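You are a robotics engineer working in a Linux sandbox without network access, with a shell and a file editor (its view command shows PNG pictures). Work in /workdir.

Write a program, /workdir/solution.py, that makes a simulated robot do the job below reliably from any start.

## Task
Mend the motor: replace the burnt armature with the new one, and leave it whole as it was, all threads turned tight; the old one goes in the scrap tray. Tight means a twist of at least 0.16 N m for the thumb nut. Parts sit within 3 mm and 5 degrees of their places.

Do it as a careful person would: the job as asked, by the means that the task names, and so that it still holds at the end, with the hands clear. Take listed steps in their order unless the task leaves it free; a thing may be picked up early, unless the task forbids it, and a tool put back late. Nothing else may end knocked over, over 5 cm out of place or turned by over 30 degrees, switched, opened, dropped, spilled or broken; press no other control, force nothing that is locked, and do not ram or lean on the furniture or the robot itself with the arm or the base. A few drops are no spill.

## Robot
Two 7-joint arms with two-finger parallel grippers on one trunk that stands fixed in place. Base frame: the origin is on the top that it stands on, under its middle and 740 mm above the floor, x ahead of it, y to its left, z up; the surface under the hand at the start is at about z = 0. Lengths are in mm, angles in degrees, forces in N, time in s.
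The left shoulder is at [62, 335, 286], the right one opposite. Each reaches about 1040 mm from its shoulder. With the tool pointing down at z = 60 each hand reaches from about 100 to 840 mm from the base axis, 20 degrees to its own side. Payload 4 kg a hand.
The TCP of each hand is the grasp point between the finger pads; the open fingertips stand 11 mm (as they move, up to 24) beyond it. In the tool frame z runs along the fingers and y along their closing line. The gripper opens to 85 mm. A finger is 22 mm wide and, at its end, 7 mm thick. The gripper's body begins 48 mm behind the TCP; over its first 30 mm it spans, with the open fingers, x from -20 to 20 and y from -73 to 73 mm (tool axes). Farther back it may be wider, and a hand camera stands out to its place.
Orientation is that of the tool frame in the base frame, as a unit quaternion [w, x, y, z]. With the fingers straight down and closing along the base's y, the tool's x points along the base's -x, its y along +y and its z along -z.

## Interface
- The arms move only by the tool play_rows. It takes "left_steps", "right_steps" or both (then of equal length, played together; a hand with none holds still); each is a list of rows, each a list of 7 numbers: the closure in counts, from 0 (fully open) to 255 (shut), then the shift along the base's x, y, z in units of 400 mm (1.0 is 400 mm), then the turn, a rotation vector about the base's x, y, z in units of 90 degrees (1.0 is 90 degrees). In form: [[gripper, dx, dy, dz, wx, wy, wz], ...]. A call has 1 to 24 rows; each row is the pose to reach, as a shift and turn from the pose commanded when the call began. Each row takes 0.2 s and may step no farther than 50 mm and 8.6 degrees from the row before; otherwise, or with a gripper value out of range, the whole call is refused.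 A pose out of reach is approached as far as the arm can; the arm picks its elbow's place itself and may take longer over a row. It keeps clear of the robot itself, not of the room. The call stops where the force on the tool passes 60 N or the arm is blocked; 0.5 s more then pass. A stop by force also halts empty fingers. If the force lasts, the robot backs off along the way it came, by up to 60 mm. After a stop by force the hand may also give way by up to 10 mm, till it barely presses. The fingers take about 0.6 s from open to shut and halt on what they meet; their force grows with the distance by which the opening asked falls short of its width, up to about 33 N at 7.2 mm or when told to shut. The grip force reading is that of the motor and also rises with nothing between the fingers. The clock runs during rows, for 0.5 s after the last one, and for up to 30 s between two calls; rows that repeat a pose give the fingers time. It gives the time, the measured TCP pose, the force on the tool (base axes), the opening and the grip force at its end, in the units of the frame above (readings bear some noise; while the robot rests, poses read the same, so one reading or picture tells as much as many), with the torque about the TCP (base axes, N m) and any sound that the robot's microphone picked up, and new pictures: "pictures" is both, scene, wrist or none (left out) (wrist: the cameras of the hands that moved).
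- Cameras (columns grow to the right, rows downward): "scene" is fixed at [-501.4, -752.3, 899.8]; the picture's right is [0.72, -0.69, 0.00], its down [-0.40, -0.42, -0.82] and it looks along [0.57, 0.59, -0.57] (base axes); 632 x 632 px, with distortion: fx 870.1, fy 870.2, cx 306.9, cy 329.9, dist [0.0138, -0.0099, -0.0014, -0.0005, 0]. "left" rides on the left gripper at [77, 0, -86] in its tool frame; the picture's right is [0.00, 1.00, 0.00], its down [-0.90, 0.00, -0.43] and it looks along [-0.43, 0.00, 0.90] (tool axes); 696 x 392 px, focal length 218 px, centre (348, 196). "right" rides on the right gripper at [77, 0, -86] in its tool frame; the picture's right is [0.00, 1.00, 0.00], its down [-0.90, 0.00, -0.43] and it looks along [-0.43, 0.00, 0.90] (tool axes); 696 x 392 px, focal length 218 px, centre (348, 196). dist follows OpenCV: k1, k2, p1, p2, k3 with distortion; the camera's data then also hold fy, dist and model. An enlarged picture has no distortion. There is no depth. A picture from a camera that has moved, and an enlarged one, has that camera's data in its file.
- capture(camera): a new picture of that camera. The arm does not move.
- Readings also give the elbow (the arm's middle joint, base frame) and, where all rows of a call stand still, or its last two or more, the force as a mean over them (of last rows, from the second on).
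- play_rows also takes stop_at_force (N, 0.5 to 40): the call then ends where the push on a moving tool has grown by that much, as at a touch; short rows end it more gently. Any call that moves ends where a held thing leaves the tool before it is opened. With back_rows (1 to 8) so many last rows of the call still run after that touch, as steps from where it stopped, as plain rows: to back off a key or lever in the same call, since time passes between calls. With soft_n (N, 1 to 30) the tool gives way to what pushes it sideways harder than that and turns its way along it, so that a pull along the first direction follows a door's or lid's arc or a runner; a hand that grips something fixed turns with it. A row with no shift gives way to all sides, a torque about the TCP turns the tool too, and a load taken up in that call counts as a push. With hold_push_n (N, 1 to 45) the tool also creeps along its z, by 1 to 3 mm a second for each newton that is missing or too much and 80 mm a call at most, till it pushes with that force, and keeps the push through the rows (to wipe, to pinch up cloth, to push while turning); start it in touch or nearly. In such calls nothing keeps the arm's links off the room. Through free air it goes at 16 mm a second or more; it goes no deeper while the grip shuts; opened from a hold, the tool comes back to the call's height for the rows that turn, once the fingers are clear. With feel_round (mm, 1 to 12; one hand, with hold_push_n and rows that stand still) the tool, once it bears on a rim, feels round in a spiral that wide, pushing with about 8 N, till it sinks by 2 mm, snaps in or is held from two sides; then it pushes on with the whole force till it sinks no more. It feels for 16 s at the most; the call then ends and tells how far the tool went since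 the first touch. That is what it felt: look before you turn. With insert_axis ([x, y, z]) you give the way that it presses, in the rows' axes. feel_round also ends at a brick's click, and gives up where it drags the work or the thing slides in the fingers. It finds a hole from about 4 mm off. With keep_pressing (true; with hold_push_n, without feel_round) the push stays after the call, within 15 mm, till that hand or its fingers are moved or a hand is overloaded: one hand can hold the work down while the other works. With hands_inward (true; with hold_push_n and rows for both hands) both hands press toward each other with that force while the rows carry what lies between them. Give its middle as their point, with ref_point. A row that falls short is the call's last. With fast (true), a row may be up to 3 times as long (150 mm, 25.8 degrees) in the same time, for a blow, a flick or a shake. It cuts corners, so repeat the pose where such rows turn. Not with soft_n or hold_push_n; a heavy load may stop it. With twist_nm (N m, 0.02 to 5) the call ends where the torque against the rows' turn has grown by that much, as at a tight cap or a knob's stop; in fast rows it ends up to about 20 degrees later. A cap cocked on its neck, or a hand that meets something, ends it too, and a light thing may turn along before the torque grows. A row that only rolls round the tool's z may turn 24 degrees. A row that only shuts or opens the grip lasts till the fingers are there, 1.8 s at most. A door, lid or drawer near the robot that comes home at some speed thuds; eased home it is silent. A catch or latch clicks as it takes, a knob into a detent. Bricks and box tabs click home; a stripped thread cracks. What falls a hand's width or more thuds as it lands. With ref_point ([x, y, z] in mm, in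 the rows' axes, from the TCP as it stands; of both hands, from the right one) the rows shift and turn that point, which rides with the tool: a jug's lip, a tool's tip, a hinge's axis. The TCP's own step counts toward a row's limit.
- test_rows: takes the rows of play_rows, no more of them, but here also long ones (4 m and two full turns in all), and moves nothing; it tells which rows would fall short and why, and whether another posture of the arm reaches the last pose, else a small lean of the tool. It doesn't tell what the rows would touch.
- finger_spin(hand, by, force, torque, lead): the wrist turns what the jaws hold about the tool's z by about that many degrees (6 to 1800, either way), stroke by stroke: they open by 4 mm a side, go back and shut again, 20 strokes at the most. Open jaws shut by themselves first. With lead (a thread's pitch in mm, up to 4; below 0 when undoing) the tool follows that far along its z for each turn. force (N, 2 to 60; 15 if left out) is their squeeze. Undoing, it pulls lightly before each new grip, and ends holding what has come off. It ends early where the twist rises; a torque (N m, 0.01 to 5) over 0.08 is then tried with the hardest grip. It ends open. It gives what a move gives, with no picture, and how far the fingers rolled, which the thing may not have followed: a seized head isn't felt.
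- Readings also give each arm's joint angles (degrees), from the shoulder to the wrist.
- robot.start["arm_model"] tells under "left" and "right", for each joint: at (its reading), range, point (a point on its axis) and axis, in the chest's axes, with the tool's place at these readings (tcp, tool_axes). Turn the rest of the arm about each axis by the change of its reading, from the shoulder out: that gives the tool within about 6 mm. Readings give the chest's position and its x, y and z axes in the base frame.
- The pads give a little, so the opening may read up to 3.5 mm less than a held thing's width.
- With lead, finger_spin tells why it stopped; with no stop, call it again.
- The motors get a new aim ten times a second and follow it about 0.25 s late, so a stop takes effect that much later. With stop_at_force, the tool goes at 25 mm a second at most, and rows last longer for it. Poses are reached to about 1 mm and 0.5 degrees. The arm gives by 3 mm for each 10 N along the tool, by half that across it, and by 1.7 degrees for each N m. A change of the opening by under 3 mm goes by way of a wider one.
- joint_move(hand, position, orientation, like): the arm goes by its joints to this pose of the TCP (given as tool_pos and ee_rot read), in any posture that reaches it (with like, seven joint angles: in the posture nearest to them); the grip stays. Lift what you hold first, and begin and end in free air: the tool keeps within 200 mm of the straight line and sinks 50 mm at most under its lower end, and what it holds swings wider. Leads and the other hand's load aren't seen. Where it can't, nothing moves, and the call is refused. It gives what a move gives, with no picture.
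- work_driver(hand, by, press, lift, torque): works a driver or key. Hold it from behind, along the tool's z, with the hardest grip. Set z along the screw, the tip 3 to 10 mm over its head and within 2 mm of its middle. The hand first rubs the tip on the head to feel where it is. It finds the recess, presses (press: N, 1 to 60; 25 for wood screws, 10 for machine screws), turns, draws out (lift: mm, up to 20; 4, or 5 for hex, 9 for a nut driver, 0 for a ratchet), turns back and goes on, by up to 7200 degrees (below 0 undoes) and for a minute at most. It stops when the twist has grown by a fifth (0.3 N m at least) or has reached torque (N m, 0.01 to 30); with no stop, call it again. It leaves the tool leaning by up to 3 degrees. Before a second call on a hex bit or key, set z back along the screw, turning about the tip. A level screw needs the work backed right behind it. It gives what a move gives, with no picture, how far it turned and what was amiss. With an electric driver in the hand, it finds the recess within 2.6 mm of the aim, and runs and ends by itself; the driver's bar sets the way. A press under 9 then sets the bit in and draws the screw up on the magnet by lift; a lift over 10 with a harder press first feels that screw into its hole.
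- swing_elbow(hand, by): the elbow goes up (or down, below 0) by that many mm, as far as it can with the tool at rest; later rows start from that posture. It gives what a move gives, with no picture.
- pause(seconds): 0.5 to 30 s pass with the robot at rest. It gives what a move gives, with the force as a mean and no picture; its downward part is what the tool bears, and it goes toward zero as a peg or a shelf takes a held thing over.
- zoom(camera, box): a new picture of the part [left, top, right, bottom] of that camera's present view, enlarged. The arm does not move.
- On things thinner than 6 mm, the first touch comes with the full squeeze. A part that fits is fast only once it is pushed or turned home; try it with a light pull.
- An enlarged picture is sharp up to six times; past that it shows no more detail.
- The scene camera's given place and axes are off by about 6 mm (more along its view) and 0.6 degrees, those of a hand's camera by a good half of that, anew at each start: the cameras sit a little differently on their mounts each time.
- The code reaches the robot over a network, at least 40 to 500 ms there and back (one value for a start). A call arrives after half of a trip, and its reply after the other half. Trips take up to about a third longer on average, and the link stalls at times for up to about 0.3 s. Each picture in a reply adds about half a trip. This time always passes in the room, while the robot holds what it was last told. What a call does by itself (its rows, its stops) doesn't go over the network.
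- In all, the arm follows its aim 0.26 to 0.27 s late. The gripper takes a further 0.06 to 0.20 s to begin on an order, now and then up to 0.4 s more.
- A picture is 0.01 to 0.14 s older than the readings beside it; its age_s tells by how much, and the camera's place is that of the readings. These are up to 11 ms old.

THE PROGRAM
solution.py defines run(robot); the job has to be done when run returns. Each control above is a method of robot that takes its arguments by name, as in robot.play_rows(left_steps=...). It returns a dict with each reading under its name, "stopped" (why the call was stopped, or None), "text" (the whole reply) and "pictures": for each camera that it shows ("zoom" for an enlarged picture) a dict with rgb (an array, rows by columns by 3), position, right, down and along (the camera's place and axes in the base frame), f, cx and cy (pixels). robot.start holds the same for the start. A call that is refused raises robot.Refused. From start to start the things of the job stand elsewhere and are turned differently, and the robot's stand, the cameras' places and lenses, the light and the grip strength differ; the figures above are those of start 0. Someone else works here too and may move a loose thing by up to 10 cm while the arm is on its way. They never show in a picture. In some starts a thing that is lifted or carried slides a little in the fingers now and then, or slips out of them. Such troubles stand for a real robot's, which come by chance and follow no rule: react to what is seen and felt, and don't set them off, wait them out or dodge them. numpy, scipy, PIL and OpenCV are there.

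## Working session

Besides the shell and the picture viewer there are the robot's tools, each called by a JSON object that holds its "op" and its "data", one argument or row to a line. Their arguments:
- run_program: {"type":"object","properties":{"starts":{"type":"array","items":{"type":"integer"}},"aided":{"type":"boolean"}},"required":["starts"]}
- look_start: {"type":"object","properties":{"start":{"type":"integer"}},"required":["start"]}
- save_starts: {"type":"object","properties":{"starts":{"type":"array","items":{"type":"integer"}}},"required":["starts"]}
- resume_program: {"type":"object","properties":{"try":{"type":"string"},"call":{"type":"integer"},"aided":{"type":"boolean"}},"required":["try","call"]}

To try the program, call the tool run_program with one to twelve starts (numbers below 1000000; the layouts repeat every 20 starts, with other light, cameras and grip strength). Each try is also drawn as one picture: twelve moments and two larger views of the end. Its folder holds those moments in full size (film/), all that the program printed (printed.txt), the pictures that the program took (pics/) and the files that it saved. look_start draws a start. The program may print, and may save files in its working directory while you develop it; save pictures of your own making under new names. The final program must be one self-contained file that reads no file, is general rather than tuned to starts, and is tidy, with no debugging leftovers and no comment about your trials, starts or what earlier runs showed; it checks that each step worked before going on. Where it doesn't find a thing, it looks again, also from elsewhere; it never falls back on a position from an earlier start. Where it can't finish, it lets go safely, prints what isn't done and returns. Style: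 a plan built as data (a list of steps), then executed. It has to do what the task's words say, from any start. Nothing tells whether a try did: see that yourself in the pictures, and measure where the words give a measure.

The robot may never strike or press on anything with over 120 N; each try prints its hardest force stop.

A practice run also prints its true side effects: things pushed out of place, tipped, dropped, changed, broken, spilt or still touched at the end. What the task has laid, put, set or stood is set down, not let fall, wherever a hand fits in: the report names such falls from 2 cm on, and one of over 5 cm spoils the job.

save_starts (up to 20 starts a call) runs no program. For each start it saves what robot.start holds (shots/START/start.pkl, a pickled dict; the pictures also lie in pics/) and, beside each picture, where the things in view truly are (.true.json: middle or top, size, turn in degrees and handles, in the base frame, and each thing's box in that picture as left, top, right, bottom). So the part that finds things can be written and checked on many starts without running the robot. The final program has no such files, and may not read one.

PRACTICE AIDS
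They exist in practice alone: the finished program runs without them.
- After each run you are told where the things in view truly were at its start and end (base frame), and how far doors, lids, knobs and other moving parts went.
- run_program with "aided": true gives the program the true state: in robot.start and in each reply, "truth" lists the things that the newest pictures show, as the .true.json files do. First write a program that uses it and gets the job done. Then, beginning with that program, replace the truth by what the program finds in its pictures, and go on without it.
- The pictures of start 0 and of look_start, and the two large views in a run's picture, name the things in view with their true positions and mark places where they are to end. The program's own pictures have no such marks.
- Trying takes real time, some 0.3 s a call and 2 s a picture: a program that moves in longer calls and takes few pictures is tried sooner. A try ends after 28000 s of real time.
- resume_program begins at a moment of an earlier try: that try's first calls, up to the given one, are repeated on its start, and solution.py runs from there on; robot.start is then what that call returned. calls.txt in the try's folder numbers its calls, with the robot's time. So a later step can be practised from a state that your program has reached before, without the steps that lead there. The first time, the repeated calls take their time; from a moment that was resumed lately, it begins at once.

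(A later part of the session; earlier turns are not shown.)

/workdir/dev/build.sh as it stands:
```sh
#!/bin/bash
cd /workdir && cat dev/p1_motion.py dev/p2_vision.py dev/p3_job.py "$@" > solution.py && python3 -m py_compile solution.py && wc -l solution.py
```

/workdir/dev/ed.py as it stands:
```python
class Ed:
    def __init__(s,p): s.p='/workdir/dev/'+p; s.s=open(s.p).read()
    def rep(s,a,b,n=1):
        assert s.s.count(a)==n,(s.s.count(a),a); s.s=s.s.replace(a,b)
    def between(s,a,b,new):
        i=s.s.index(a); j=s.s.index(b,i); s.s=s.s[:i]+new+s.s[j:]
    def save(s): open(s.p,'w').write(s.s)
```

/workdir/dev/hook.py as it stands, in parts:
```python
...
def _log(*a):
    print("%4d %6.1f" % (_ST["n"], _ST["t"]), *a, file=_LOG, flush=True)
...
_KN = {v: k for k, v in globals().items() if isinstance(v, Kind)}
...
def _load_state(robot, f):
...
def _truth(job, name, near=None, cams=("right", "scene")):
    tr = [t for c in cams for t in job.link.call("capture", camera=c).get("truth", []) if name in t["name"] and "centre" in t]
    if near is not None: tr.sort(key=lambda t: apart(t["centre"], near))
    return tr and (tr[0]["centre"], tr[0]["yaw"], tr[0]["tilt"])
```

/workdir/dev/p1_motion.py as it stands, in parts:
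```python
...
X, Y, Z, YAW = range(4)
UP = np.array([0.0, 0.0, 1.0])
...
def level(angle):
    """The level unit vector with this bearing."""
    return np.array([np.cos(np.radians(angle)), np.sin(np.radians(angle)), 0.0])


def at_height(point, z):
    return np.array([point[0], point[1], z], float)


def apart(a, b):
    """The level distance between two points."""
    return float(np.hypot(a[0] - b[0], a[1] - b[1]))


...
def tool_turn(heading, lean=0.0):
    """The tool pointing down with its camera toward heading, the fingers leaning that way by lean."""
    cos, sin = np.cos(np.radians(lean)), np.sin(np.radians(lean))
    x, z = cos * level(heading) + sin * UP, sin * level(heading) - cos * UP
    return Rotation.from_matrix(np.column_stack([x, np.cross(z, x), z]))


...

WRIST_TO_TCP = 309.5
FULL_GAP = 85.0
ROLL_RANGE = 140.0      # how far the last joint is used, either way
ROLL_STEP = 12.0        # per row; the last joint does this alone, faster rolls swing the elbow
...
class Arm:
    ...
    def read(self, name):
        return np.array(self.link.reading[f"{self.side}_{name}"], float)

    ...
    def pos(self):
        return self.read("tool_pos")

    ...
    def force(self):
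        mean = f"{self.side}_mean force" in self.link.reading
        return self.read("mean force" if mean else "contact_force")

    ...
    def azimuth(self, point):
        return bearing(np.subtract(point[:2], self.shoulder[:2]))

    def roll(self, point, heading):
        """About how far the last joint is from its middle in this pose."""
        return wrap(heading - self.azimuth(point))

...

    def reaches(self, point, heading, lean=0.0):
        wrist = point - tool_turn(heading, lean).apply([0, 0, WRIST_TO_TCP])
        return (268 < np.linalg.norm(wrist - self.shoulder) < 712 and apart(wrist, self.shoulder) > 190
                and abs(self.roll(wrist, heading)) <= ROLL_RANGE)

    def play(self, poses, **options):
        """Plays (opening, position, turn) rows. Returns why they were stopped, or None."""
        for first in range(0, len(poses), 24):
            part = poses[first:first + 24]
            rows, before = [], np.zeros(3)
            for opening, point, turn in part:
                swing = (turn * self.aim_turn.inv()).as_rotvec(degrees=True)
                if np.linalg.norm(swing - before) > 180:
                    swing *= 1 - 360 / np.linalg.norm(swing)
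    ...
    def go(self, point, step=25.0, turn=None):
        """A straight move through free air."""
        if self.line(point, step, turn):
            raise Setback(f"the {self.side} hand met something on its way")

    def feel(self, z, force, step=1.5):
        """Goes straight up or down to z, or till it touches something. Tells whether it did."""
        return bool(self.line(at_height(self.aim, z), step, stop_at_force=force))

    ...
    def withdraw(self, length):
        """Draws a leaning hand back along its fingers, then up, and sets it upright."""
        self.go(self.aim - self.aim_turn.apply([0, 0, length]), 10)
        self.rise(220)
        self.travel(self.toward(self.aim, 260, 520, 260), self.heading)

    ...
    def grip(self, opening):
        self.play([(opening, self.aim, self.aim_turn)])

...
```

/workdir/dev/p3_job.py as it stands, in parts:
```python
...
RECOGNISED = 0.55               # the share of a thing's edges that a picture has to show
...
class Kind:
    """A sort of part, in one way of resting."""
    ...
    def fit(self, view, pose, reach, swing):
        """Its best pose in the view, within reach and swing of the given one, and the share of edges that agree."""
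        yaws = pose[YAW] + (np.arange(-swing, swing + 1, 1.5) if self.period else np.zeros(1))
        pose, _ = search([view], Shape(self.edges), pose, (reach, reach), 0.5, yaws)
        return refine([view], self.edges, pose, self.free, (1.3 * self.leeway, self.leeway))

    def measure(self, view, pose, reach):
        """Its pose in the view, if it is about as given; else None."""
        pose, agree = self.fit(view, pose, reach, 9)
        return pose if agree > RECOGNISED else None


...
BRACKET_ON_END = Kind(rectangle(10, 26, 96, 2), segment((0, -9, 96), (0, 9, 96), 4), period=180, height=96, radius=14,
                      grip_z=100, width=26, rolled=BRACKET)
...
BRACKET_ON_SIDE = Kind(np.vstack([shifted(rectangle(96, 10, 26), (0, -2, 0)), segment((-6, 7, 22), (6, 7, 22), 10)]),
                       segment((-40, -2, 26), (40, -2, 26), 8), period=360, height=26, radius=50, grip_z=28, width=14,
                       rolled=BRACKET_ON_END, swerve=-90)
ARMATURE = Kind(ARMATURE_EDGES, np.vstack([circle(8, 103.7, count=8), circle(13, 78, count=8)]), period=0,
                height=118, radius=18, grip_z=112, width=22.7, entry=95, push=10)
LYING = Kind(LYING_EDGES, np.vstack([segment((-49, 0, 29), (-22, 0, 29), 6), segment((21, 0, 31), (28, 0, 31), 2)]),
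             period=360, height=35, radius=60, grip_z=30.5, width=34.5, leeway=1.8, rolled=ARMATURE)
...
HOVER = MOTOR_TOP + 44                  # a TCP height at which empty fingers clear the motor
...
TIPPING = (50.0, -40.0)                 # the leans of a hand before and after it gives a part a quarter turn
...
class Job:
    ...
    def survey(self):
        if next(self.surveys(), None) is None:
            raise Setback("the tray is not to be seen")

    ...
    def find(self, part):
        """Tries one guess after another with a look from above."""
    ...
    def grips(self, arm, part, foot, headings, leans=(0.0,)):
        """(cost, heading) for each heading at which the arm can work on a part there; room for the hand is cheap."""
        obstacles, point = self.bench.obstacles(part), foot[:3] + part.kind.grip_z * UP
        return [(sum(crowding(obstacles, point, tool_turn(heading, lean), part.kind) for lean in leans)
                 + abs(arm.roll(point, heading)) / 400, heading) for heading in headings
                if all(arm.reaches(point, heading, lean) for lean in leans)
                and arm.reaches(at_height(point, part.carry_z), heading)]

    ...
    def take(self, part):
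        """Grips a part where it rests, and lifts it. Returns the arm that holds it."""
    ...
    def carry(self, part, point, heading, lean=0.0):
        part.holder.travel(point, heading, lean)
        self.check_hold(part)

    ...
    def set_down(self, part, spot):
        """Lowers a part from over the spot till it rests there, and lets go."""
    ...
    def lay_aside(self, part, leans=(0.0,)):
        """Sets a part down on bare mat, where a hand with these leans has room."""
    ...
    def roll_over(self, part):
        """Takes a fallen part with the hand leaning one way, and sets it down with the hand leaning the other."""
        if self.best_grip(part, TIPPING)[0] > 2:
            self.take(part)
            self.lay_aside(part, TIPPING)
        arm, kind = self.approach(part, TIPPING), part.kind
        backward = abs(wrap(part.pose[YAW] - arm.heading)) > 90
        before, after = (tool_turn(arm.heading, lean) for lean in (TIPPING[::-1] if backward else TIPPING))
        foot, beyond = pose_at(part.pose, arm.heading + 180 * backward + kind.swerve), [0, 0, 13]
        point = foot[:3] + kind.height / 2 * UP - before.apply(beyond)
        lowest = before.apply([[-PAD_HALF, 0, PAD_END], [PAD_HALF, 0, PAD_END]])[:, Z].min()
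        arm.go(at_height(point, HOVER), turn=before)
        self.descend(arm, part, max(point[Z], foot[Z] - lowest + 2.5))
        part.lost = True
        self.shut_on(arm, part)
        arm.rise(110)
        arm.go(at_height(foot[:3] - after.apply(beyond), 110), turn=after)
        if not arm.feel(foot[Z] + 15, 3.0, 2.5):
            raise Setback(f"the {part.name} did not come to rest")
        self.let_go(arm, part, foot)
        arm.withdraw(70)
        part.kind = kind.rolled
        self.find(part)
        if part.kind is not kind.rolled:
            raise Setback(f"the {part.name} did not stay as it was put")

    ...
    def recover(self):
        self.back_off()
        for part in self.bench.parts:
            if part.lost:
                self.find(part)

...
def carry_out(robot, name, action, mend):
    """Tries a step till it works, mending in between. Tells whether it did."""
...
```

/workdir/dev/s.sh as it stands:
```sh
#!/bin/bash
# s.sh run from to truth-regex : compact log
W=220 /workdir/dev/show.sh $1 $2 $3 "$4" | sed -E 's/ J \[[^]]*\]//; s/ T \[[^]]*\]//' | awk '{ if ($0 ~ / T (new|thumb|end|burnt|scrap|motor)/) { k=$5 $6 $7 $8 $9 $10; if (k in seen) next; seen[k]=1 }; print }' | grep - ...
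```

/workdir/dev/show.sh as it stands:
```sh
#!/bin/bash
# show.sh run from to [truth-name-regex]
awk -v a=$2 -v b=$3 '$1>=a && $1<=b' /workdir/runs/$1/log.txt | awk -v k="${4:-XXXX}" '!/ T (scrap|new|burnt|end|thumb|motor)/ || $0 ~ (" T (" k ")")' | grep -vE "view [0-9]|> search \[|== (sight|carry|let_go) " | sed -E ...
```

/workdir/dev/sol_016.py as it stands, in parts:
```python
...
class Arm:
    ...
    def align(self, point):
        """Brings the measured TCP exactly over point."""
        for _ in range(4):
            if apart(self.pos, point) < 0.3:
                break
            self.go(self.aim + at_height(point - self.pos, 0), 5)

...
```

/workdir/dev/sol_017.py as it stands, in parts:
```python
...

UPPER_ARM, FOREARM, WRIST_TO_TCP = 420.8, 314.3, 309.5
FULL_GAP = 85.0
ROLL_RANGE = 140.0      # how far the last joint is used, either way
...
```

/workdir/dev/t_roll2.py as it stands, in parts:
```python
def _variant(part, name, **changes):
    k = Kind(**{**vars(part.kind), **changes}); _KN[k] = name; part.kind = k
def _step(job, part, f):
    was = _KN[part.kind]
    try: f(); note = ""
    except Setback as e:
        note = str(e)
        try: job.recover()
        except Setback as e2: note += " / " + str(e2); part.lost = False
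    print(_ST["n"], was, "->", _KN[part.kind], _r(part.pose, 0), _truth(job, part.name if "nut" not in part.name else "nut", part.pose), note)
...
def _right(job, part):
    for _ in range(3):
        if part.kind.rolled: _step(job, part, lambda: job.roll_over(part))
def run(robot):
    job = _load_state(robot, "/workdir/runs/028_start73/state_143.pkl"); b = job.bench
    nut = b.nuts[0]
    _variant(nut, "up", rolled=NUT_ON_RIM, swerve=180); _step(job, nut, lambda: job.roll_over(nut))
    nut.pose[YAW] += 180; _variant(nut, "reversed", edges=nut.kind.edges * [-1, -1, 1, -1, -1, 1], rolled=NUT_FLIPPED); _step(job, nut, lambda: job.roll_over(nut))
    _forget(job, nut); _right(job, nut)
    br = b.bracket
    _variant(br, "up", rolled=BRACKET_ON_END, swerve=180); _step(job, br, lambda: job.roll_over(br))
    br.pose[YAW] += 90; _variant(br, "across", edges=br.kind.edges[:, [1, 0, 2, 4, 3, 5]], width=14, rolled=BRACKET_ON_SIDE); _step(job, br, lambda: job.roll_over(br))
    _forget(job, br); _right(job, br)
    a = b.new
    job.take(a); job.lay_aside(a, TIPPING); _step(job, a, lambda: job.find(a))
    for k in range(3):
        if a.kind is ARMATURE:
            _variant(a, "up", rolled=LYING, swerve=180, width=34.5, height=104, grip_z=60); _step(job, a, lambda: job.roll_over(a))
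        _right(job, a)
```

```bash
cd /workdir && python3 - <<'EOF'
exec(open('/workdir/dev/ed.py').read())
e=Ed('p1_motion.py')
e.rep("WRIST_TO_TCP = 309.5\n","UPPER_ARM, FOREARM, WRIST_TO_TCP = 420.8, 314.3, 309.5\n")
e.between("    def reaches(self","    def play(self",'''    def reaches(self, point, heading, lean=0.0):
        """Whether a pose is within the range of the joints, with the elbow up and the wrist clear of both shoulders."""
        fingers = tool_turn(heading, lean).apply([0, 0, 1])
        wrist = point - WRIST_TO_TCP * fingers
        span = np.linalg.norm(wrist - self.shoulder)
        if not 268 < span < 712 or min(apart(wrist, self.shoulder * [1, side, 1]) for side in (1, -1)) < 190:
            return False
        slope = (np.arcsin((wrist - self.shoulder)[Z] / span)
                 - np.arccos((span ** 2 + FOREARM ** 2 - UPPER_ARM ** 2) / (2 * span * FOREARM)))
        forearm = np.cos(slope) * level(self.azimuth(wrist)) + np.sin(slope) * UP
        return np.degrees(np.arccos(forearm @ fingers)) < BEND_RANGE and abs(self.roll(wrist, heading)) <= ROLL_RANGE

''')
e.rep("ROLL_RANGE = 140.0 ","BEND_RANGE = 110.0      # how far the wrist is bent\nROLL_RANGE = 140.0 ")
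e.save()
e=Ed('p3_job.py')
e.rep('''                if all(arm.reaches(point, heading, lean) for lean in leans)
''','''                if all(arm.reaches(at_height(point, z), heading, lean) for z in (point[Z], HOVER) for lean in leans)
''')
e.rep('''        arm.withdraw(70)
''','''        arm.go(arm.aim - after.apply([0, 0, 40]), 10)
        arm.go(at_height(foot, HOVER), turn=tool_turn(arm.heading))
''')
e.rep("radius=50, grip_z=28, width=14,","radius=50, grip_z=28, width=12,")
e.save()
e=Ed('t_roll2.py')
e.between("    nut = b.nuts[0]","    br = b.bracket","")
e.rep("width=14","width=12")
e.save()
EOF
dev/build.sh dev/hook.py dev/t_roll2.py
```

```text
1386 solution.py
```

{"op": "resume_program", "data": {
  "try": "028_start73",
  "call": 143,
  "aided": true
}}

```text
start 73: the program ran to its end; ended at 996 s after 296 calls; force stops 0; side effects: none; picture: runs/030_start73/film.png
truly, at the start (base frame, mm): new armature middle [131.0, -37.0, 59.0], turned 41.0 degrees; end bracket middle [200.0, -60.0, 129.0], turned -90.0 degrees; thumb nut middle [200.0, -24.0, 139.0], turned -90.0 degrees; thumb nut middle [200.0, -96.0, 139.0], turned -90.0 degrees; burnt armature middle [200.0, -60.0, 75.0], turned -90.0 degrees; scrap tray top [280.0, 86.0, 4.0], turned -97.0 degrees; motor leaflet middle [565.0, 25.0, 133.0], turned -92.0 degrees; wooden armature block middle [210.0, -215.0, 14.0], turned -90.0 degrees; drill motor middle [350.0, 305.0, 53.0], turned 90.0 degrees; scrap tray middle [280.0, 86.0, 14.0], turned -97.0 degrees
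truly, at the end (base frame, mm): new armature middle [345.0, -132.0, 20.0], turned -3.0 degrees; end bracket middle [276.0, -22.0, 13.0], turned 98.0 degrees; thumb nut middle [350.0, -238.0, 7.0], turned 17.0 degrees; thumb nut middle [351.0, -185.0, 7.0], turned 142.0 degrees; burnt armature middle [200.0, -60.0, 75.0], turned -90.0 degrees; scrap tray top [280.0, 86.0, 4.0], turned -97.0 degrees; gearbox leaflet middle [549.0, 480.0, 133.0], turned -90.0 degrees; wooden armature block middle [210.0, -215.0, 14.0], turned -90.0 degrees; motor leaflet middle [565.0, 25.0, 133.0], turned -92.0 degrees; drill motor middle [350.0, 305.0, 53.0], turned 90.0 degrees; scrap tray middle [280.0, 86.0, 14.0], turned -97.0 degrees; thrust washer middle [270.0, 345.0, 27.0], turned 90.0 degrees; planet carrier middle [270.0, 265.0, 28.0], turned 140.0 degrees; wooden parts board middle [270.0, 305.0, 28.0], turned -90.0 degrees; ring gear middle [335.0, 605.0, 22.0], turned 90.0 degrees; output spindle middle [190.0, 345.0, 43.0], turned 90.0 degrees
35 up -> BRACKET_ON_END [319.0, -39.0, 0.0, 289.0] ([318.0, -37.0, 48.0], 109.0, 90) 
76 across -> BRACKET_ON_SIDE [344.0, -25.0, 0.0, 91.0] ([344.0, -26.0, 13.0], 91.0, 90) 
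88 BRACKET -> BRACKET_ON_SIDE [344.0, -25.0, 0.0, 91.0] ([344.0, -26.0, 13.0], 91.0, 90) 
112 BRACKET_ON_SIDE -> BRACKET_ON_SIDE [283.0, -20.0, 0.0, -82.0] ([276.0, -22.0, 13.0], 98.0, 119) the end bracket is not where it was
125 BRACKET_ON_SIDE -> BRACKET_ON_SIDE [283.0, -20.0, 0.0, -82.0] ([276.0, -22.0, 13.0], 98.0, 119) the end bracket is not where it was
144 BRACKET_ON_SIDE -> BRACKET_ON_SIDE [283.0, -20.0, 0.0, -442.0] ([276.0, -22.0, 13.0], 98.0, 119) the end bracket is not where it was
167 ARMATURE -> ARMATURE [341.0, -124.0, 0.0, -69.0] ([341.0, -125.0, 59.0], -28.0, 0) 
186 up -> LYING [345.0, -123.0, 0.0, 454.0] ([345.0, -132.0, 20.0], -3.0, 83) 
198 LYING -> LYING [346.0, -123.0, 0.0, 454.0] ([345.0, -132.0, 20.0], -3.0, 83) the new armature is not where it was
210 LYING -> LYING [346.0, -122.0, 0.0, 454.0] ([345.0, -132.0, 20.0], -3.0, 83) the new armature is not where it was
222 LYING -> LYING [346.0, -122.0, 0.0, 454.0] ([345.0, -132.0, 20.0], -3.0, 83) the new armature is not where it was
234 LYING -> LYING [350.0, -121.0, 0.0, 460.0] ([345.0, -132.0, 20.0], -3.0, 83) the new armature is not where it was
246 LYING -> LYING [345.0, -122.0, 0.0, 454.0] ([345.0, -132.0, 20.0], -3.0, 83) the new armature is not where it was
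258 LYING -> LYING [346.0, -122.0, 0.0, 454.0] ([345.0, -132.0, 20.0], -3.0, 83) the new armature is not where it was
270 LYING -> LYING [345.0, -123.0, 0.0, 454.0] ([345.0, -132.0, 20.0], -3.0, 83) the new armature is not where it was
282 LYING -> LYING [345.0, -122.0, 0.0, 454.0] ([345.0, -132.0, 20.0], -3.0, 83) the new armature is not where it was
294 LYING -> LYING [345.0, -122.0, 0.0, 454.0] ([345.0, -132.0, 20.0], -3.0, 83) the new armature is not where it was
```

```bash
cd /workdir && C=150 dev/s.sh 030_start73 88 112 "end" | grep -v "best_grip" | head -70;  dev/show.sh 030_start73 186 198 | grep -E "refine|!!|play| r | l " | cut -c1-110
```

```text
 88 606.2 T end bracket [344, -26, 13] 91.0 90
 88 606.2 > refine [[343.8, -17.88, 0, 94.2], 0.16]
 88 606.2 > refine [[336.31, -25.88, 0, 91.19], 0.31]
 88 606.2 > refine [[343.94, -25.44, 0, 91.18], 0.98]
 88 606.2 > refine [[356.92, -30.43, 0, 1.08], 0.8]
 88 606.2 found end bracket BRACKET_ON_SIDE [343.9, -25.4, 0, 91.2]
 89 606.2 captu r 0 None F None T None gap None None J nan ['taken']
 90 606.2 captu s 0 None F None T None gap None None J nan ['taken']
 90 606.2 == roll_over ['end bracket']
 91 609.7 r 8 [344.6, -26, 189] F [-0.9, 0.5, 0] gap 28.4 0.0 
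 92 609.7 > refine [[343.37, -25.84, 0, 91.13], 1]
 93 610.9 r 1 [344.6, -26.1, 189.4] F [0, 0.5, 0.3] gap 28.4 0.1 
 93 610.9 == descend ['right', 'end bracket', '']
 94 616.4 r 24 6.0 [343.9, -26.1, 93.9] F [0.4, 0.1, -0.1] gap 28.4 0.0 
 95 618.8 r 9 6.0 [344.1, -25.5, 58.5] F [0.2, -0.2, -0.1] gap 28.4 0.1 
 95 618.8 T end bracket [276, -22, 13] 98.0 119
 96 618.8 > refine [[346.19, -28.1, 0, 100.39], 0.08]
 96 618.8 !! sight Setback('the end bracket is not where it was')
 96 618.8 == recover []
 97 620.4 r 1 [344.1, -25.6, 58.7] F [0.6, -0.4, 0.2] gap 39.3 0.0 
 98 623.8 r 14 [343.8, -26.2, 190.1] F [0.4, 0.3, -0.1] gap 39.3 0.0 
 99 624.9 l 1 [463.5, 401, 380] F [-0.6, 0, 0.1] gap 35.8 0.1 
 99 624.9 == find ['end bracket']
 100 626.2 r 3 [345.1, -26.8, 300.8] F [0.1, 0.3, -0.3] gap 39.3 0.1 
 101 628.5 r 8 [343.6, -25.9, 300] F [0, -0.1, 0.3] gap 39.3 0.0 
 102 628.5 > refine [[343.63, -20.7, 0, 85.76], 0.04]
 102 628.5 > refine [[341.92, -20.14, 0, 8.23], 0.06]
 102 628.5 > refine [[343.59, -13.94, 0, 16.36], 0.05]
 102 628.5 > refine [[332.94, -37.5, 0, 96.53], 0.02]
 103 630.5 r 3 [344.7, -27.2, 380.2] F [0.5, 1.4, -0.1] gap 39.3 0.1 
 104 633.4 joint r 0 [463.6, -401.4, 380.3] F [-0.4, -0.5, -0.1] gap 39.3 0.0 
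 105 635.9 r 9 [309.2, -249.4, 339.6] F [0.6, -0.1, -0.1] gap 39.3 0.0 
 107 638.4 r 8 [252.2, -49.3, 339.3] F [-0.1, 0.2, 0.2] gap 39.3 0.0 
 109 640.9 r 7 [254, 150.7, 340.7] F [-0.5, 0, -0.6] gap 39.3 0.1 
 111 665.9 r 10 [272.1, -22.8, 300.4] F [-0.3, -0.4, -0.2] gap 39.3 0.0 
 112 665.9 > refine [[279.14, -21.12, 0, 98.42], 0.29]
 112 665.9 > refine [[279.66, -20.88, 0, 98.36], 0.38]
 112 665.9 > refine [[283.38, -19.97, 0, -81.56], 0.64]
 112 665.9 > refine [[274.95, -26.41, 0, 188.63], 0.38]
 112 665.9 found end bracket BRACKET_ON_SIDE [283.4, -20, 0, -81.6]
 186 810.5 > refine [[343.31, -118.82, 0, 456.05], 0.13]
 186 810.5 > refine [[345.13, -122.59, 0, 454.15], 0.68]
 187 810.5 captu r 0 None F None T None gap None None J nan ['taken']
 189 814.2 r 11 [345.7, -121.8, 190.9] F [-0.2, -0.2, 0.1] T [0.01, 0.03, 0] gap 50.3 0.1 J [-6, 24, -56, 112,
 190 814.2 > refine [[344.99, -126.87, 0, 456.09], 0.64]
 191 815.4 r 1 [345.5, -126.9, 190.8] F [0.6, 0.9, 0.8] T [0, 0.02, 0.01] gap 50.3 0.0 J [-8, 24, -57, 112, 24
 192 820.9 r 24 6.0 [345.3, -126.6, 94.8] F [-0.1, 0.5, 0.1] T [0.02, 0, 0.01] gap 50.3 0.1 J [2, 34, -46, 120
 193 823.0 r 7 6.0 [345.4, -127.6, 66.7] F [-0.8, -0.2, 0.8] T [-0.02, 0.01, -0.05] gap 50.3 0.1 J [5, 37, -42
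 194 823.0 > refine [[344.64, -122.48, 0, 454.54], 0.41]
 194 823.0 !! sight Setback('the new armature is not where it was')
 194 823.0 !! reach_round Setback('the new armature is not where it was')
 194 823.0 !! take Setback('the new armature is not where it was')
 194 823.0 !! roll_over Setback('the new armature is not where it was')
 195 826.6 r 13 [344.3, -127.6, 190.5] F [0.6, 0.4, 0.8] T [0.02, -0.04, 0.01] gap 50.3 0.0 J [-8, 24, -57, 11
 196 827.9 r 3 [344.8, -126.9, 300.1] F [0.3, 0.2, -0.9] T [-0.01, -0.03, -0.02] gap 50.3 0.1 J [-17, 15, -65,
 197 830.7 r 11 [344.8, -126.4, 300.2] F [-0.6, -0.1, -1] T [-0.03, 0.03, -0.03] gap 50.3 0.0 J [-6, 11, -50, 
 198 830.7 > refine [[357.16, -123.19, 0, 456.09], 0.47]
 198 830.7 > refine [[345.98, -122.57, 0, 453.95], 0.69]
```

```bash
cd /workdir && python3 - <<'EOF'
exec(open('/workdir/dev/ed.py').read())
e=Ed('p3_job.py')
e.rep('''        """Its pose in the view, if it is about as given; else None."""
        pose, agree = self.fit(view, pose, reach, 9)
        return pose if agree > RECOGNISED else None
''','''        """Its pose in the view, if it is about as given; else None. What has fallen may rest a little askew."""
        pose, agree = self.fit(view, pose, reach, 9)
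        return pose if agree > (0.36 if self.rolled else RECOGNISED) else None
''')
e.save()
e=Ed('t_roll2.py')
e.between("    br = b.bracket","    a = b.new",'''    for part in b.nuts:
        part.home[:] = part.home
        def away():
            arm = job.take(part); spot = np.array([360.0, -330 + 45 * b.nuts.index(part) , 0]); job.carry(part, at_height(spot, 190), arm.azimuth(spot)); job.set_down(part, spot)
        carry_out(robot, "away", away, job.recover)
    br = b.bracket
    _variant(br, "up", rolled=BRACKET_ON_END, swerve=180); _step(job, br, lambda: job.roll_over(br))
    br.pose[YAW] += 90; _variant(br, "across", edges=br.kind.edges[:, [1, 0, 2, 4, 3, 5]], width=12, rolled=BRACKET_ON_SIDE); _step(job, br, lambda: job.roll_over(br))
    _right(job, br)
''')
e.rep("range(3):\n        if a.kind","range(4):\n        if a.kind")
e.save()
EOF
dev/build.sh dev/hook.py dev/t_roll2.py
```

```text
1391 solution.py
```

{"op": "resume_program", "data": {
  "try": "028_start73",
  "call": 143,
  "aided": true
}}

```text
start 73: the program ran to its end; ended at 1016 s after 323 calls; force stops 0; side effects: none; picture: runs/031_start73/film.png
truly, at the start (base frame, mm): new armature middle [131.0, -37.0, 59.0], turned 41.0 degrees; end bracket middle [200.0, -60.0, 129.0], turned -90.0 degrees; thumb nut middle [200.0, -24.0, 139.0], turned -90.0 degrees; thumb nut middle [200.0, -96.0, 139.0], turned -90.0 degrees; burnt armature middle [200.0, -60.0, 75.0], turned -90.0 degrees; scrap tray top [280.0, 86.0, 4.0], turned -97.0 degrees; motor leaflet middle [565.0, 25.0, 133.0], turned -92.0 degrees; wooden armature block middle [210.0, -215.0, 14.0], turned -90.0 degrees; drill motor middle [350.0, 305.0, 53.0], turned 90.0 degrees; scrap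 tray middle [280.0, 86.0, 14.0], turned -97.0 degrees
truly, at the end (base frame, mm): new armature middle [369.0, -131.0, 59.0], turned -63.0 degrees; end bracket middle [301.0, -41.0, 7.0], turned -145.0 degrees; thumb nut middle [360.0, -285.0, 7.0], turned -63.0 degrees; thumb nut middle [361.0, -330.0, 7.0], turned 55.0 degrees; burnt armature middle [200.0, -60.0, 75.0], turned -90.0 degrees; scrap tray top [280.0, 86.0, 4.0], turned -97.0 degrees; wooden armature block middle [210.0, -215.0, 14.0], turned -90.0 degrees; motor leaflet middle [565.0, 25.0, 133.0], turned -92.0 degrees; scrap tray middle [280.0, 86.0, 14.0], turned -97.0 degrees; gearbox leaflet middle [549.0, 480.0, 133.0], turned -90.0 degrees; drill motor middle [350.0, 305.0, 53.0], turned 90.0 degrees; thrust washer middle [270.0, 345.0, 27.0], turned 90.0 degrees; planet carrier middle [270.0, 265.0, 28.0], turned 140.0 degrees; wooden parts board middle [270.0, 305.0, 28.0], turned -90.0 degrees; ring gear middle [335.0, 605.0, 22.0], turned 90.0 degrees; output spindle middle [190.0, 345.0, 43.0], turned 90.0 degrees
63 up -> BRACKET [302.0, -40.0, 0.0, 35.0] ([301.0, -41.0, 7.0], -145.0, 0) the end bracket is not where it was
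74 across -> across [302.0, -41.0, 0.0, 125.0] ([301.0, -41.0, 7.0], -145.0, 0) the hand met something at the end bracket
85 across -> across [301.0, -41.0, 0.0, 125.0] ([301.0, -41.0, 7.0], -145.0, 0) the hand met something at the end bracket
96 across -> across [301.0, -41.0, 0.0, 125.0] ([301.0, -41.0, 7.0], -145.0, 0) the hand met something at the end bracket
107 across -> across [301.0, -41.0, 0.0, 124.0] ([301.0, -41.0, 7.0], -145.0, 0) the hand met something at the end bracket
142 ARMATURE -> LYING [364.0, -211.0, 0.0, 110.0] ([366.0, -219.0, 17.0], -160.0, 90) 
189 LYING -> LYING [333.0, -218.0, 0.0, 111.0] ([335.0, -226.0, 18.0], 22.0, 90) the new armature did not stay as it was put
231 LYING -> ARMATURE [370.0, -131.0, 0.0, -76.0] ([369.0, -131.0, 59.0], -63.0, 0) 
240 up -> up [369.0, -131.0, 0.0, -76.0] ([369.0, -131.0, 59.0], -63.0, 0) the hand met something at the new armature
249 up -> up [369.0, -131.0, 0.0, -76.0] ([369.0, -131.0, 59.0], -63.0, 0) the hand met something at the new armature
258 up -> up [369.0, -131.0, 0.0, -76.0] ([369.0, -131.0, 59.0], -63.0, 0) the hand met something at the new armature
267 up -> up [370.0, -131.0, 0.0, -76.0] ([369.0, -131.0, 59.0], -63.0, 0) the hand met something at the new armature
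276 up -> up [370.0, -131.0, 0.0, -76.0] ([369.0, -131.0, 59.0], -63.0, 0) the hand met something at the new armature
285 up -> up [369.0, -131.0, 0.0, -76.0] ([369.0, -131.0, 59.0], -63.0, 0) the hand met something at the new armature
294 up -> up [370.0, -131.0, 0.0, -76.0] ([369.0, -131.0, 59.0], -63.0, 0) the hand met something at the new armature
303 up -> up [369.0, -131.0, 0.0, -76.0] ([369.0, -131.0, 59.0], -63.0, 0) the hand met something at the new armature
312 up -> up [369.0, -131.0, 0.0, -76.0] ([369.0, -131.0, 59.0], -63.0, 0) the hand met something at the new armature
321 up -> up [369.0, -131.0, 0.0, -76.0] ([369.0, -131.0, 59.0], -63.0, 0) the hand met something at the new armature
```

```bash
cd /workdir && W=200 dev/show.sh 031_start73 166 189 "new" | grep -v "best_grip\|refine" | sed -E 's/ J \[.*//' | cut -c1-140 | head -50; W=200 dev/show.sh 031_start73 222 231 "new" | grep -v "best_grip\|refine" | sed -E 's/ J \[.*//' | cut -c1-140
```

```text
 166 730.2 r 1 [304.8, -149.3, 190.4] F [0.5, 0.3, -0.2] T [0.01, 0.01, -0.03] gap 51.5 0.1
 166 730.2 T new armature [313, -156, 17] 7.0 90
 167 732.6 r 9 [304.7, -158.8, 189.8] F [0.4, 0.1, 0] T [-0.01, -0.02, -0.03] gap 51.5 0.1
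 167 732.6 T new armature [313, -156, 17] 7.0 90
 167 732.6 == descend ['right', 'new armature', '']
 168 738.1 r 24 6.0 [304.5, -160.4, 95.3] F [0.6, 0.4, -0.3] T [0, 0.03, -0.02] gap 51.5 0.2
 168 738.1 T new armature [313, -156, 17] 7.0 90
 169 742.4 r 18 6.0 [304.6, -159.1, 25.7] F [0.4, -0.9, 0.4] T [0, -0.04, 0] gap 51.5 0.5
 169 742.4 T new armature [313, -156, 17] 7.0 90
 169 742.4 == shut_on ['right', 'new armature']
 170 744.2 r 1 [304.9, -159.4, 25.4] F [-0.5, 0.5, 0.3] T [0.01, 0.01, 0.03] gap 34.9 41.0
 170 744.2 T new armature [305, -155, 17] 5.0 90
 171 745.7 r 4 [304.3, -158.9, 110.1] F [0.5, -0.3, -3.3] T [-0.02, 0, 0] gap 34.9 41.1
 171 745.7 T new armature [304, -154, 102] 5.0 90
 172 749.4 r 15 [303.9, -141, 110.5] F [-0.3, -0.1, -3.2] T [0.02, 0, 0] gap 34.9 41.3
 172 749.4 T new armature [305, -149, 106] 57.0 0
 173 754.2 r 24 3.0 [303.5, -141.1, 63.8] F [-0.4, -0.7, -2.4] T [0.03, 0, 0.01] gap 34.9 41.4
 173 754.2 T new armature [304, -149, 59] 57.0 0
 174 755.8 r 1 [303.5, -141.1, 63.7] F [-0.3, -0.2, -0.2] T [0.01, 0, -0.02] gap 46.9 0.0
 174 755.8 T new armature [335, -226, 18] 22.0 90
 175 757.3 r 4 [301.1, -114.9, 94.4] F [0, 0.4, -0.3] T [0.01, 0, 0.02] gap 46.9 0.0
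 175 757.3 T new armature [335, -226, 18] 22.0 90
 176 759.4 r 7 [303.2, -149.9, 190] F [-0.1, 0.2, 0] T [0.01, -0.01, 0.01] gap 46.9 0.0
 176 759.4 T new armature [335, -226, 18] 22.0 90
 176 759.4 == find ['new armature']
 177 760.7 r 3 [302.7, -149.9, 300.9] F [0.6, -0.2, 0.5] T [0, -0.02, -0.01] gap 46.9 0.0
 177 760.7 T new armature [335, -226, 18] 22.0 90
 178 763.6 r 11 [303.6, -148.9, 300.5] F [-0.5, 0.1, -0.5] T [-0.02, 0.01, -0.01] gap 46.9 0.0
 178 763.6 T new armature [335, -226, 18] 22.0 90
 179 763.6 T new armature [335, -226, 18] 22.0 90
 180 765.4 r 3 [304.5, -148.9, 380.9] F [0.2, 0.2, -0.3] T [-0.03, 0.05, 0.01] gap 46.9 0.1
 180 765.4 T new armature [335, -226, 18] 22.0 90
 181 767.9 joint r 0 [463.4, -401.5, 379.4] F [0.6, 0.3, -0.8] T [0.01, 0.01, 0.03] gap 46.9 0.0
 181 767.9 T new armature [335, -226, 18] 22.0 90
 182 770.4 r 9 [308.7, -249.4, 341] F [0.5, 0, 0.4] T [0.03, -0.02, 0.01] gap 46.9 0.1
 182 770.4 T new armature [335, -226, 18] 22.0 90
 183 770.4 T new armature [335, -226, 18] 22.0 90
 184 773.1 r 8 [254.2, -50, 338.3] F [0.4, 0, 0.4] T [0.03, -0.02, 0.02] gap 46.9 0.1
 184 773.1 T new armature [335, -226, 18] 22.0 90
 185 773.1 T new armature [335, -226, 18] 22.0 90
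 186 775.5 r 7 [253, 149.6, 339.9] F [-0.5, -0.4, -1] T [-0.01, 0, 0.03] gap 46.9 0.0
 186 775.5 T new armature [335, -226, 18] 22.0 90
 187 775.5 T new armature [335, -226, 18] 22.0 90
 188 789.5 r 16 [339.5, -216.5, 300.1] F [-0.6, -0.4, -0.9] T [0.02, -0.01, -0.03] gap 46.9 0.0
 188 789.5 T new armature [335, -226, 18] 22.0 90
 189 789.5 T new armature [335, -226, 18] 22.0 90
 189 789.5 found new armature LYING [332.9, -217.7, 0, 111]
 189 789.5 !! roll_over Setback('the new armature did not stay as it was put')
 189 789.5 == recover []
 189 789.5 == back_off []
 222 849.9 r 1 [367.2, -121.8, 25.7] F [0.2, -0.6, -0.8] T [0, 0, -0.02] gap 34.8 41.7
 222 849.9 T new armature [368, -124, 17] 14.0 90
 223 851.4 r 4 [367.8, -122.1, 110.6] F [0.1, -0.2, -3.5] T [-0.03, 0.02, 0] gap 34.8 41.5
 223 851.4 T new armature [368, -125, 102] 14.0 90
 224 855.1 r 15 [372.4, -140.3, 108.9] F [-0.1, 0, -3.6] T [0, -0.01, 0] gap 34.8 42.2
 224 855.1 T new armature [370, -132, 106] -63.0 0
 225 860.2 r 24 3.0 [371.3, -139.7, 61.5] F [-0.7, -0.4, -2.6] T [-0.05, -0.03, -0.01] gap 34.8 41.5
 225 860.2 T new armature [369, -131, 59] -63.0 0
 226 861.8 r 1 [371.4, -139.7, 61.5] F [-0.2, -0.7, 0.3] T [0.03, 0, -0.02] gap 46.6 0.0
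 226 861.8 T new armature [369, -131, 59] -63.0 0
 227 863.2 r 4 [378.4, -165.2, 92.5] F [-0.7, 0.3, 1] T [0.03, 0.01, 0.02] gap 46.6 0.1
 227 863.2 T new armature [369, -131, 59] -63.0 0
 228 865.3 r 7 [369.7, -131.4, 190.5] F [0.4, 0.6, -0.4] T [0, 0.04, 0.01] gap 46.6 0.1
 228 865.3 T new armature [369, -131, 59] -63.0 0
 228 865.3 == find ['new armature']
 229 866.6 r 3 [368.7, -133.9, 297.3] F [0.6, -0.6, 0] T [-0.01, 0.05, -0.02] gap 46.6 0.2
 229 866.6 T new armature [369, -131, 59] -63.0 0
 230 871.1 r 19 [370, -131.9, 299.6] F [-0.2, 0.6, -0.4] T [0.01, 0.03, 0.03] gap 46.6 0.0
 230 871.1 T new armature [369, -131, 59] -63.0 0
 231 871.1 T new armature [369, -131, 59] -63.0 0
 231 871.1 found new armature ARMATURE [369.6, -131.2, 0, -76.2]
```

```bash
cd /workdir && cat > dev/t_rel.py <<'EOF'

def run(robot):
    job = _load_state(robot, "/workdir/runs/028_start73/state_143.pkl"); b = job.bench; a = b.new
    W = LYING.width
    def release(arm, v):
        if v in "CD": arm.go(arm.aim - 1.2 * UP)
        if v in "BC":
            for o in (W - 6, W - 2.8, W + 0.5, W + 4): arm.grip(o)
        if v in "E": arm.play([(o, arm.aim, arm.aim_turn) for o in (W - 6, W - 6, W - 6, W - 2.8, W + 0.5, W + 4)])
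        arm.grip(W + 12)
    res = {}; k = 0
    let_go0 = job.let_go
    class Fell(Exception): pass
    def let_go(arm, part, pose):
        nonlocal k
        if abs(arm.aim_turn.apply([1, 0, 0])[2]) < 0.3 or arm.pos[Z] < 45: return let_go0(arm, part, pose)
        while k < 60:
            v = "ABCDE"[k % 5]; k += 1; f = arm.force[Z]
            release(arm, v)
            t = _truth(job, "new armature", cams=(arm.side, "scene")); ok = t[2] < 3
            res.setdefault(v, []).append(int(ok)); _log("## release", v, ok, f, t)
            if not ok: break
            arm.grip(0); arm.go(arm.aim + 14 * UP + np.append(np.random.uniform(-2, 2, 2), 0)); arm.feel(15, 3.0, 2.5)
        else: print(res); raise Fell()
        part.holder, part.pose = None, pose
    job.take(a); spot = np.array([330.0, -110, 0]); arm = a.holder; job.carry(a, at_height(spot, a.carry_z), arm.azimuth(spot)); job.set_down(a, spot)
    job.find(a)
    if a.kind is ARMATURE:
        a.kind = Kind(**{**vars(ARMATURE), "rolled": LYING, "swerve": 180, "width": 34.5, "height": 104}); _KN[a.kind] = "up"
        carry_out(robot, "lay", partial(job.roll_over, a), job.recover)
    job.let_go = let_go
    try:
        for _ in range(14):
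            try: job.recover(); job.roll_over(a)
            except Setback as e: _log("##", e)
    except Fell: return
    print(res)
EOF
dev/build.sh dev/hook.py dev/t_rel.py
```

```text
1395 solution.py
```

{"op": "resume_program", "data": {
  "try": "028_start73",
  "call": 143,
  "aided": true
}}

```text
start 73: the program ran to its end; ended at 719 s after 147 calls; force stops 0; side effects: mr bracket is still touched; picture: runs/032_start73/film.png
truly, at the start (base frame, mm): new armature middle [131.0, -37.0, 59.0], turned 41.0 degrees; end bracket middle [200.0, -60.0, 129.0], turned -90.0 degrees; thumb nut middle [200.0, -24.0, 139.0], turned -90.0 degrees; thumb nut middle [200.0, -96.0, 139.0], turned -90.0 degrees; burnt armature middle [200.0, -60.0, 75.0], turned -90.0 degrees; scrap tray top [280.0, 86.0, 4.0], turned -97.0 degrees; motor leaflet middle [565.0, 25.0, 133.0], turned -92.0 degrees; wooden armature block middle [210.0, -215.0, 14.0], turned -90.0 degrees; drill motor middle [350.0, 305.0, 53.0], turned 90.0 degrees; scrap tray middle [280.0, 86.0, 14.0], turned -97.0 degrees
truly, at the end (base frame, mm): new armature middle [322.0, -102.0, 27.0], turned 15.0 degrees; end bracket middle [345.0, -94.0, 7.0], turned -141.0 degrees; thumb nut middle [350.0, -238.0, 7.0], turned 17.0 degrees; thumb nut middle [351.0, -185.0, 7.0], turned 142.0 degrees; burnt armature middle [200.0, -60.0, 75.0], turned -90.0 degrees; scrap tray top [280.0, 86.0, 4.0], turned -97.0 degrees; wooden armature block middle [210.0, -215.0, 14.0], turned -90.0 degrees; scrap tray middle [280.0, 86.0, 14.0], turned -97.0 degrees; motor leaflet middle [565.0, 25.0, 133.0], turned -92.0 degrees; gearbox leaflet middle [549.0, 480.0, 133.0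], turned -90.0 degrees; drill motor middle [350.0, 305.0, 53.0], turned 90.0 degrees; planet carrier middle [270.0, 265.0, 28.0], turned 140.0 degrees; planet carrier middle [190.0, 265.0, 28.0], turned 115.0 degrees; thrust washer middle [270.0, 345.0, 27.0], turned 90.0 degrees; wooden parts board middle [270.0, 305.0, 28.0], turned -90.0 degrees; ring gear middle [335.0, 605.0, 22.0], turned 90.0 degrees
{}
```

```bash
cd /workdir && python3 - <<'EOF'
exec(open('/workdir/dev/ed.py').read())
e=Ed('t_rel.py')
e.between("    job.take(a); spot","    job.find(a)",'''    def away():
        arm = job.take(b.bracket); spot = np.array([380.0, -330, 0]); job.carry(b.bracket, at_height(spot, 190), 90); job.set_down(b.bracket, spot)
    carry_out(robot, "away", away, job.recover); job.survey()
    job.take(a); job.lay_aside(a, TIPPING)
''')
e.save()
EOF
dev/build.sh dev/hook.py dev/t_rel.py
```

```text
1398 solution.py
```

{"op": "resume_program", "data": {
  "try": "028_start73",
  "call": 143,
  "aided": true
}}

```text
start 73: the program ran to its end; ended at 734 s after 172 calls; force stops 0; side effects: mr armature is still touched; picture: runs/033_start73/film.png
truly, at the start (base frame, mm): new armature middle [131.0, -37.0, 59.0], turned 41.0 degrees; end bracket middle [200.0, -60.0, 129.0], turned -90.0 degrees; thumb nut middle [200.0, -24.0, 139.0], turned -90.0 degrees; thumb nut middle [200.0, -96.0, 139.0], turned -90.0 degrees; burnt armature middle [200.0, -60.0, 75.0], turned -90.0 degrees; scrap tray top [280.0, 86.0, 4.0], turned -97.0 degrees; motor leaflet middle [565.0, 25.0, 133.0], turned -92.0 degrees; wooden armature block middle [210.0, -215.0, 14.0], turned -90.0 degrees; drill motor middle [350.0, 305.0, 53.0], turned 90.0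 degrees; scrap tray middle [280.0, 86.0, 14.0], turned -97.0 degrees
truly, at the end (base frame, mm): new armature middle [296.0, -192.0, 178.0], turned -171.0 degrees; end bracket middle [381.0, -329.0, 7.0], turned -90.0 degrees; thumb nut middle [350.0, -238.0, 7.0], turned 17.0 degrees; thumb nut middle [351.0, -185.0, 7.0], turned 142.0 degrees; burnt armature middle [200.0, -60.0, 75.0], turned -90.0 degrees; scrap tray top [280.0, 86.0, 4.0], turned -97.0 degrees; wooden armature block middle [210.0, -215.0, 14.0], turned -90.0 degrees; gearbox leaflet middle [549.0, 480.0, 133.0], turned -90.0 degrees; scrap tray middle [280.0, 86.0, 14.0], turned -97.0 degrees; drill motor middle [350.0, 305.0, 53.0], turned 90.0 degrees; motor leaflet middle [565.0, 25.0, 133.0], turned -92.0 degrees; thrust washer middle [270.0, 345.0, 27.0], turned 90.0 degrees; planet carrier middle [270.0, 265.0, 28.0], turned 140.0 degrees; wooden parts board middle [270.0, 305.0, 28.0], turned -90.0 degrees; ring gear middle [335.0, 605.0, 22.0], turned 90.0 degrees; output spindle middle [190.0, 345.0, 43.0], turned 90.0 degrees
{'A': [1], 'B': [0]}
```

```bash
cd /workdir && grep -E "##|!! (roll|rec)|found" runs/033_start73/log.txt | cut -c1-150 | head -30; n=$(grep "## release A" runs/033_start73/log.txt | awk '{print $1}'); W=200 dev/show.sh 033_start73 $((n-4)) $((n+14)) "new" | grep -v "best_grip\|refine\|captu" | sed -E 's/ J \[.*//' | cut -c1-140 | uniq
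```

```text
   1  417.5 #### STEP away
  61  528.2    found new armature LYING [291.9, -152.0, 0.0, -4.3]
  95  594.4 ## release A True -2.9 ([356.0, -72.0, 59.0], 113.0, 0)
 105  605.7 ## release B False -3.0 ([372.0, -149.0, 17.0], -169.0, 90)
 120  639.7    found new armature LYING [372.1, -141.9, 0.0, 100.8]
 120  639.7 !! roll_over Setback('the new armature did not stay as it was put')
 120  639.7 ## the new armature did not stay as it was put
 132  660.2 !! roll_over Setback('the fingers closed to 8 mm on the new armature')
 132  660.2 ## the fingers closed to 8 mm on the new armature
 136  666.7 !! roll_over Setback('the new armature is not where it was')
 136  666.7 ## the new armature is not where it was
 150  698.6    found new armature LYING [401.6, -205.1, 0.0, 117.0]
 171  732.8 !! roll_over Setback('the place for the new armature is out of reach')
 171  732.8 ## the place for the new armature is out of reach
 172  734.0 !! roll_over Setback('the place for the new armature is out of reach')
 172  734.0 ## the place for the new armature is out of reach
 172  734.0 !! roll_over Setback('the place for the new armature is out of reach')
 172  734.0 ## the place for the new armature is out of reach
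 172  734.0 !! roll_over Setback('the place for the new armature is out of reach')
 172  734.0 ## the place for the new armature is out of reach
 172  734.0 !! roll_over Setback('the place for the new armature is out of reach')
 172  734.0 ## the place for the new armature is out of reach
 172  734.0 !! roll_over Setback('the place for the new armature is out of reach')
 172  734.0 ## the place for the new armature is out of reach
 172  734.0 !! roll_over Setback('the place for the new armature is out of reach')
 172  734.0 ## the place for the new armature is out of reach
 172  734.0 !! roll_over Setback('the place for the new armature is out of reach')
 172  734.0 ## the place for the new armature is out of reach
 172  734.0 !! roll_over Setback('the place for the new armature is out of reach')
 172  734.0 ## the place for the new armature is out of reach
 91 587.7 r 16 [354.8, -61.3, 110.5] F [0, 1.4, -3.2] T [-0.04, 0, 0.02] gap 34.8 41.9
 91 587.7 T new armature [356, -70, 109] 113.0 0
 92 592.7 r 24 3.0 [354.1, -63.6, 60.9] F [0, 0, -2.9] T [0.02, 0, 0.01] gap 34.8 41.9
 92 592.7 T new armature [356, -72, 59] 113.0 0
 93 594.4 r 1 [353.2, -62.9, 61] F [0.2, -0.2, 0] T [-0.01, 0.01, -0.03] gap 46.8 0.1
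 93 594.4 T new armature [356, -72, 59] 113.0 0
 94 594.4 T new armature [356, -72, 59] 113.0 0
 95 594.4 T new armature [356, -72, 59] 113.0 0
 95 594.4 ## release A True -2.9 ([356, -72, 59], 113, 0)
 96 596.9 r 1 [353.3, -62.9, 61.1] F [0.9, 0.5, 0.4] T [0.01, -0.03, 0.01] gap 34.8 41.5
 96 596.9 T new armature [355, -72, 59] 113.0 0
 97 597.8 r 1 [354.1, -63.9, 74.3] F [-1, -0.9, -4] T [0.05, -0.05, -0.02] gap 34.8 41.8
 97 597.8 T new armature [356, -73, 72] 113.0 0
 98 600.0 r 24 3.0 [354.6, -62.7, 61.1] F [0.6, -0.4, -3] T [0.04, 0, 0] gap 34.8 42.2
 98 600.0 T new armature [356, -72, 59] 113.0 0
 99 600.9 r 1 [354.7, -62.6, 61.2] F [-1.4, 0.2, -2.9] T [0.03, 0, -0.03] gap 34.8 42.2
 99 600.9 T new armature [357, -72, 59] 113.0 0
 100 601.8 r 1 [354.8, -62.9, 61.4] F [0.5, 0.6, -2.7] T [0.04, 0, -0.02] gap 34.8 14.2
 100 601.8 T new armature [357, -72, 59] 113.0 0
 101 603.2 r 1 [354.8, -62.5, 61.3] F [0.1, -0.7, -0.1] T [-0.02, 0, 0.01] gap 34.8 0.0
 101 603.2 T new armature [369, -134, 22] -175.0 89
 102 604.6 r 1 [354.8, -62.4, 61.2] F [-0.1, 0.1, 0.9] T [0, 0.01, -0.02] gap 38.7 0.0
 102 604.6 T new armature [372, -149, 17] -169.0 90
 103 605.7 r 1 [354.8, -62.4, 61.2] F [-0.7, -0.2, 1.5] T [-0.01, 0, 0.02] gap 46.7 0.1
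 103 605.7 T new armature [372, -149, 17] -169.0 90
 104 605.7 T new armature [372, -149, 17] -169.0 90
 105 605.7 T new armature [372, -149, 17] -169.0 90
 105 605.7 ## release B False -3.0 ([372, -149, 17], -169, 90)
 106 607.9 r 5 [350, -37.2, 91.4] F [-0.1, -0.2, 0.5] T [-0.01, 0, -0.01] gap 46.7 0.1
 106 607.9 T new armature [372, -149, 17] -169.0 90
 107 610.0 r 7 [356.4, -70.6, 190.5] F [0.7, 0.4, 0.3] T [0.02, 0.07, 0] gap 46.7 0.1
 107 610.0 T new armature [372, -149, 17] -169.0 90
 107 610.0 == find ['new armature']
 108 611.3 r 3 [354.8, -71.8, 300.4] F [-0.2, -0.7, 0.5] T [0.02, 0.02, 0.02] gap 46.7 0.1
 108 611.3 T new armature [372, -149, 17] -169.0 90
 109 614.2 r 11 [355.5, -70.4, 299.5] F [-0.5, -0.3, -0.8] T [-0.01, -0.04, -0.03] gap 46.7 0.1
 109 614.2 T new armature [372, -149, 17] -169.0 90
```

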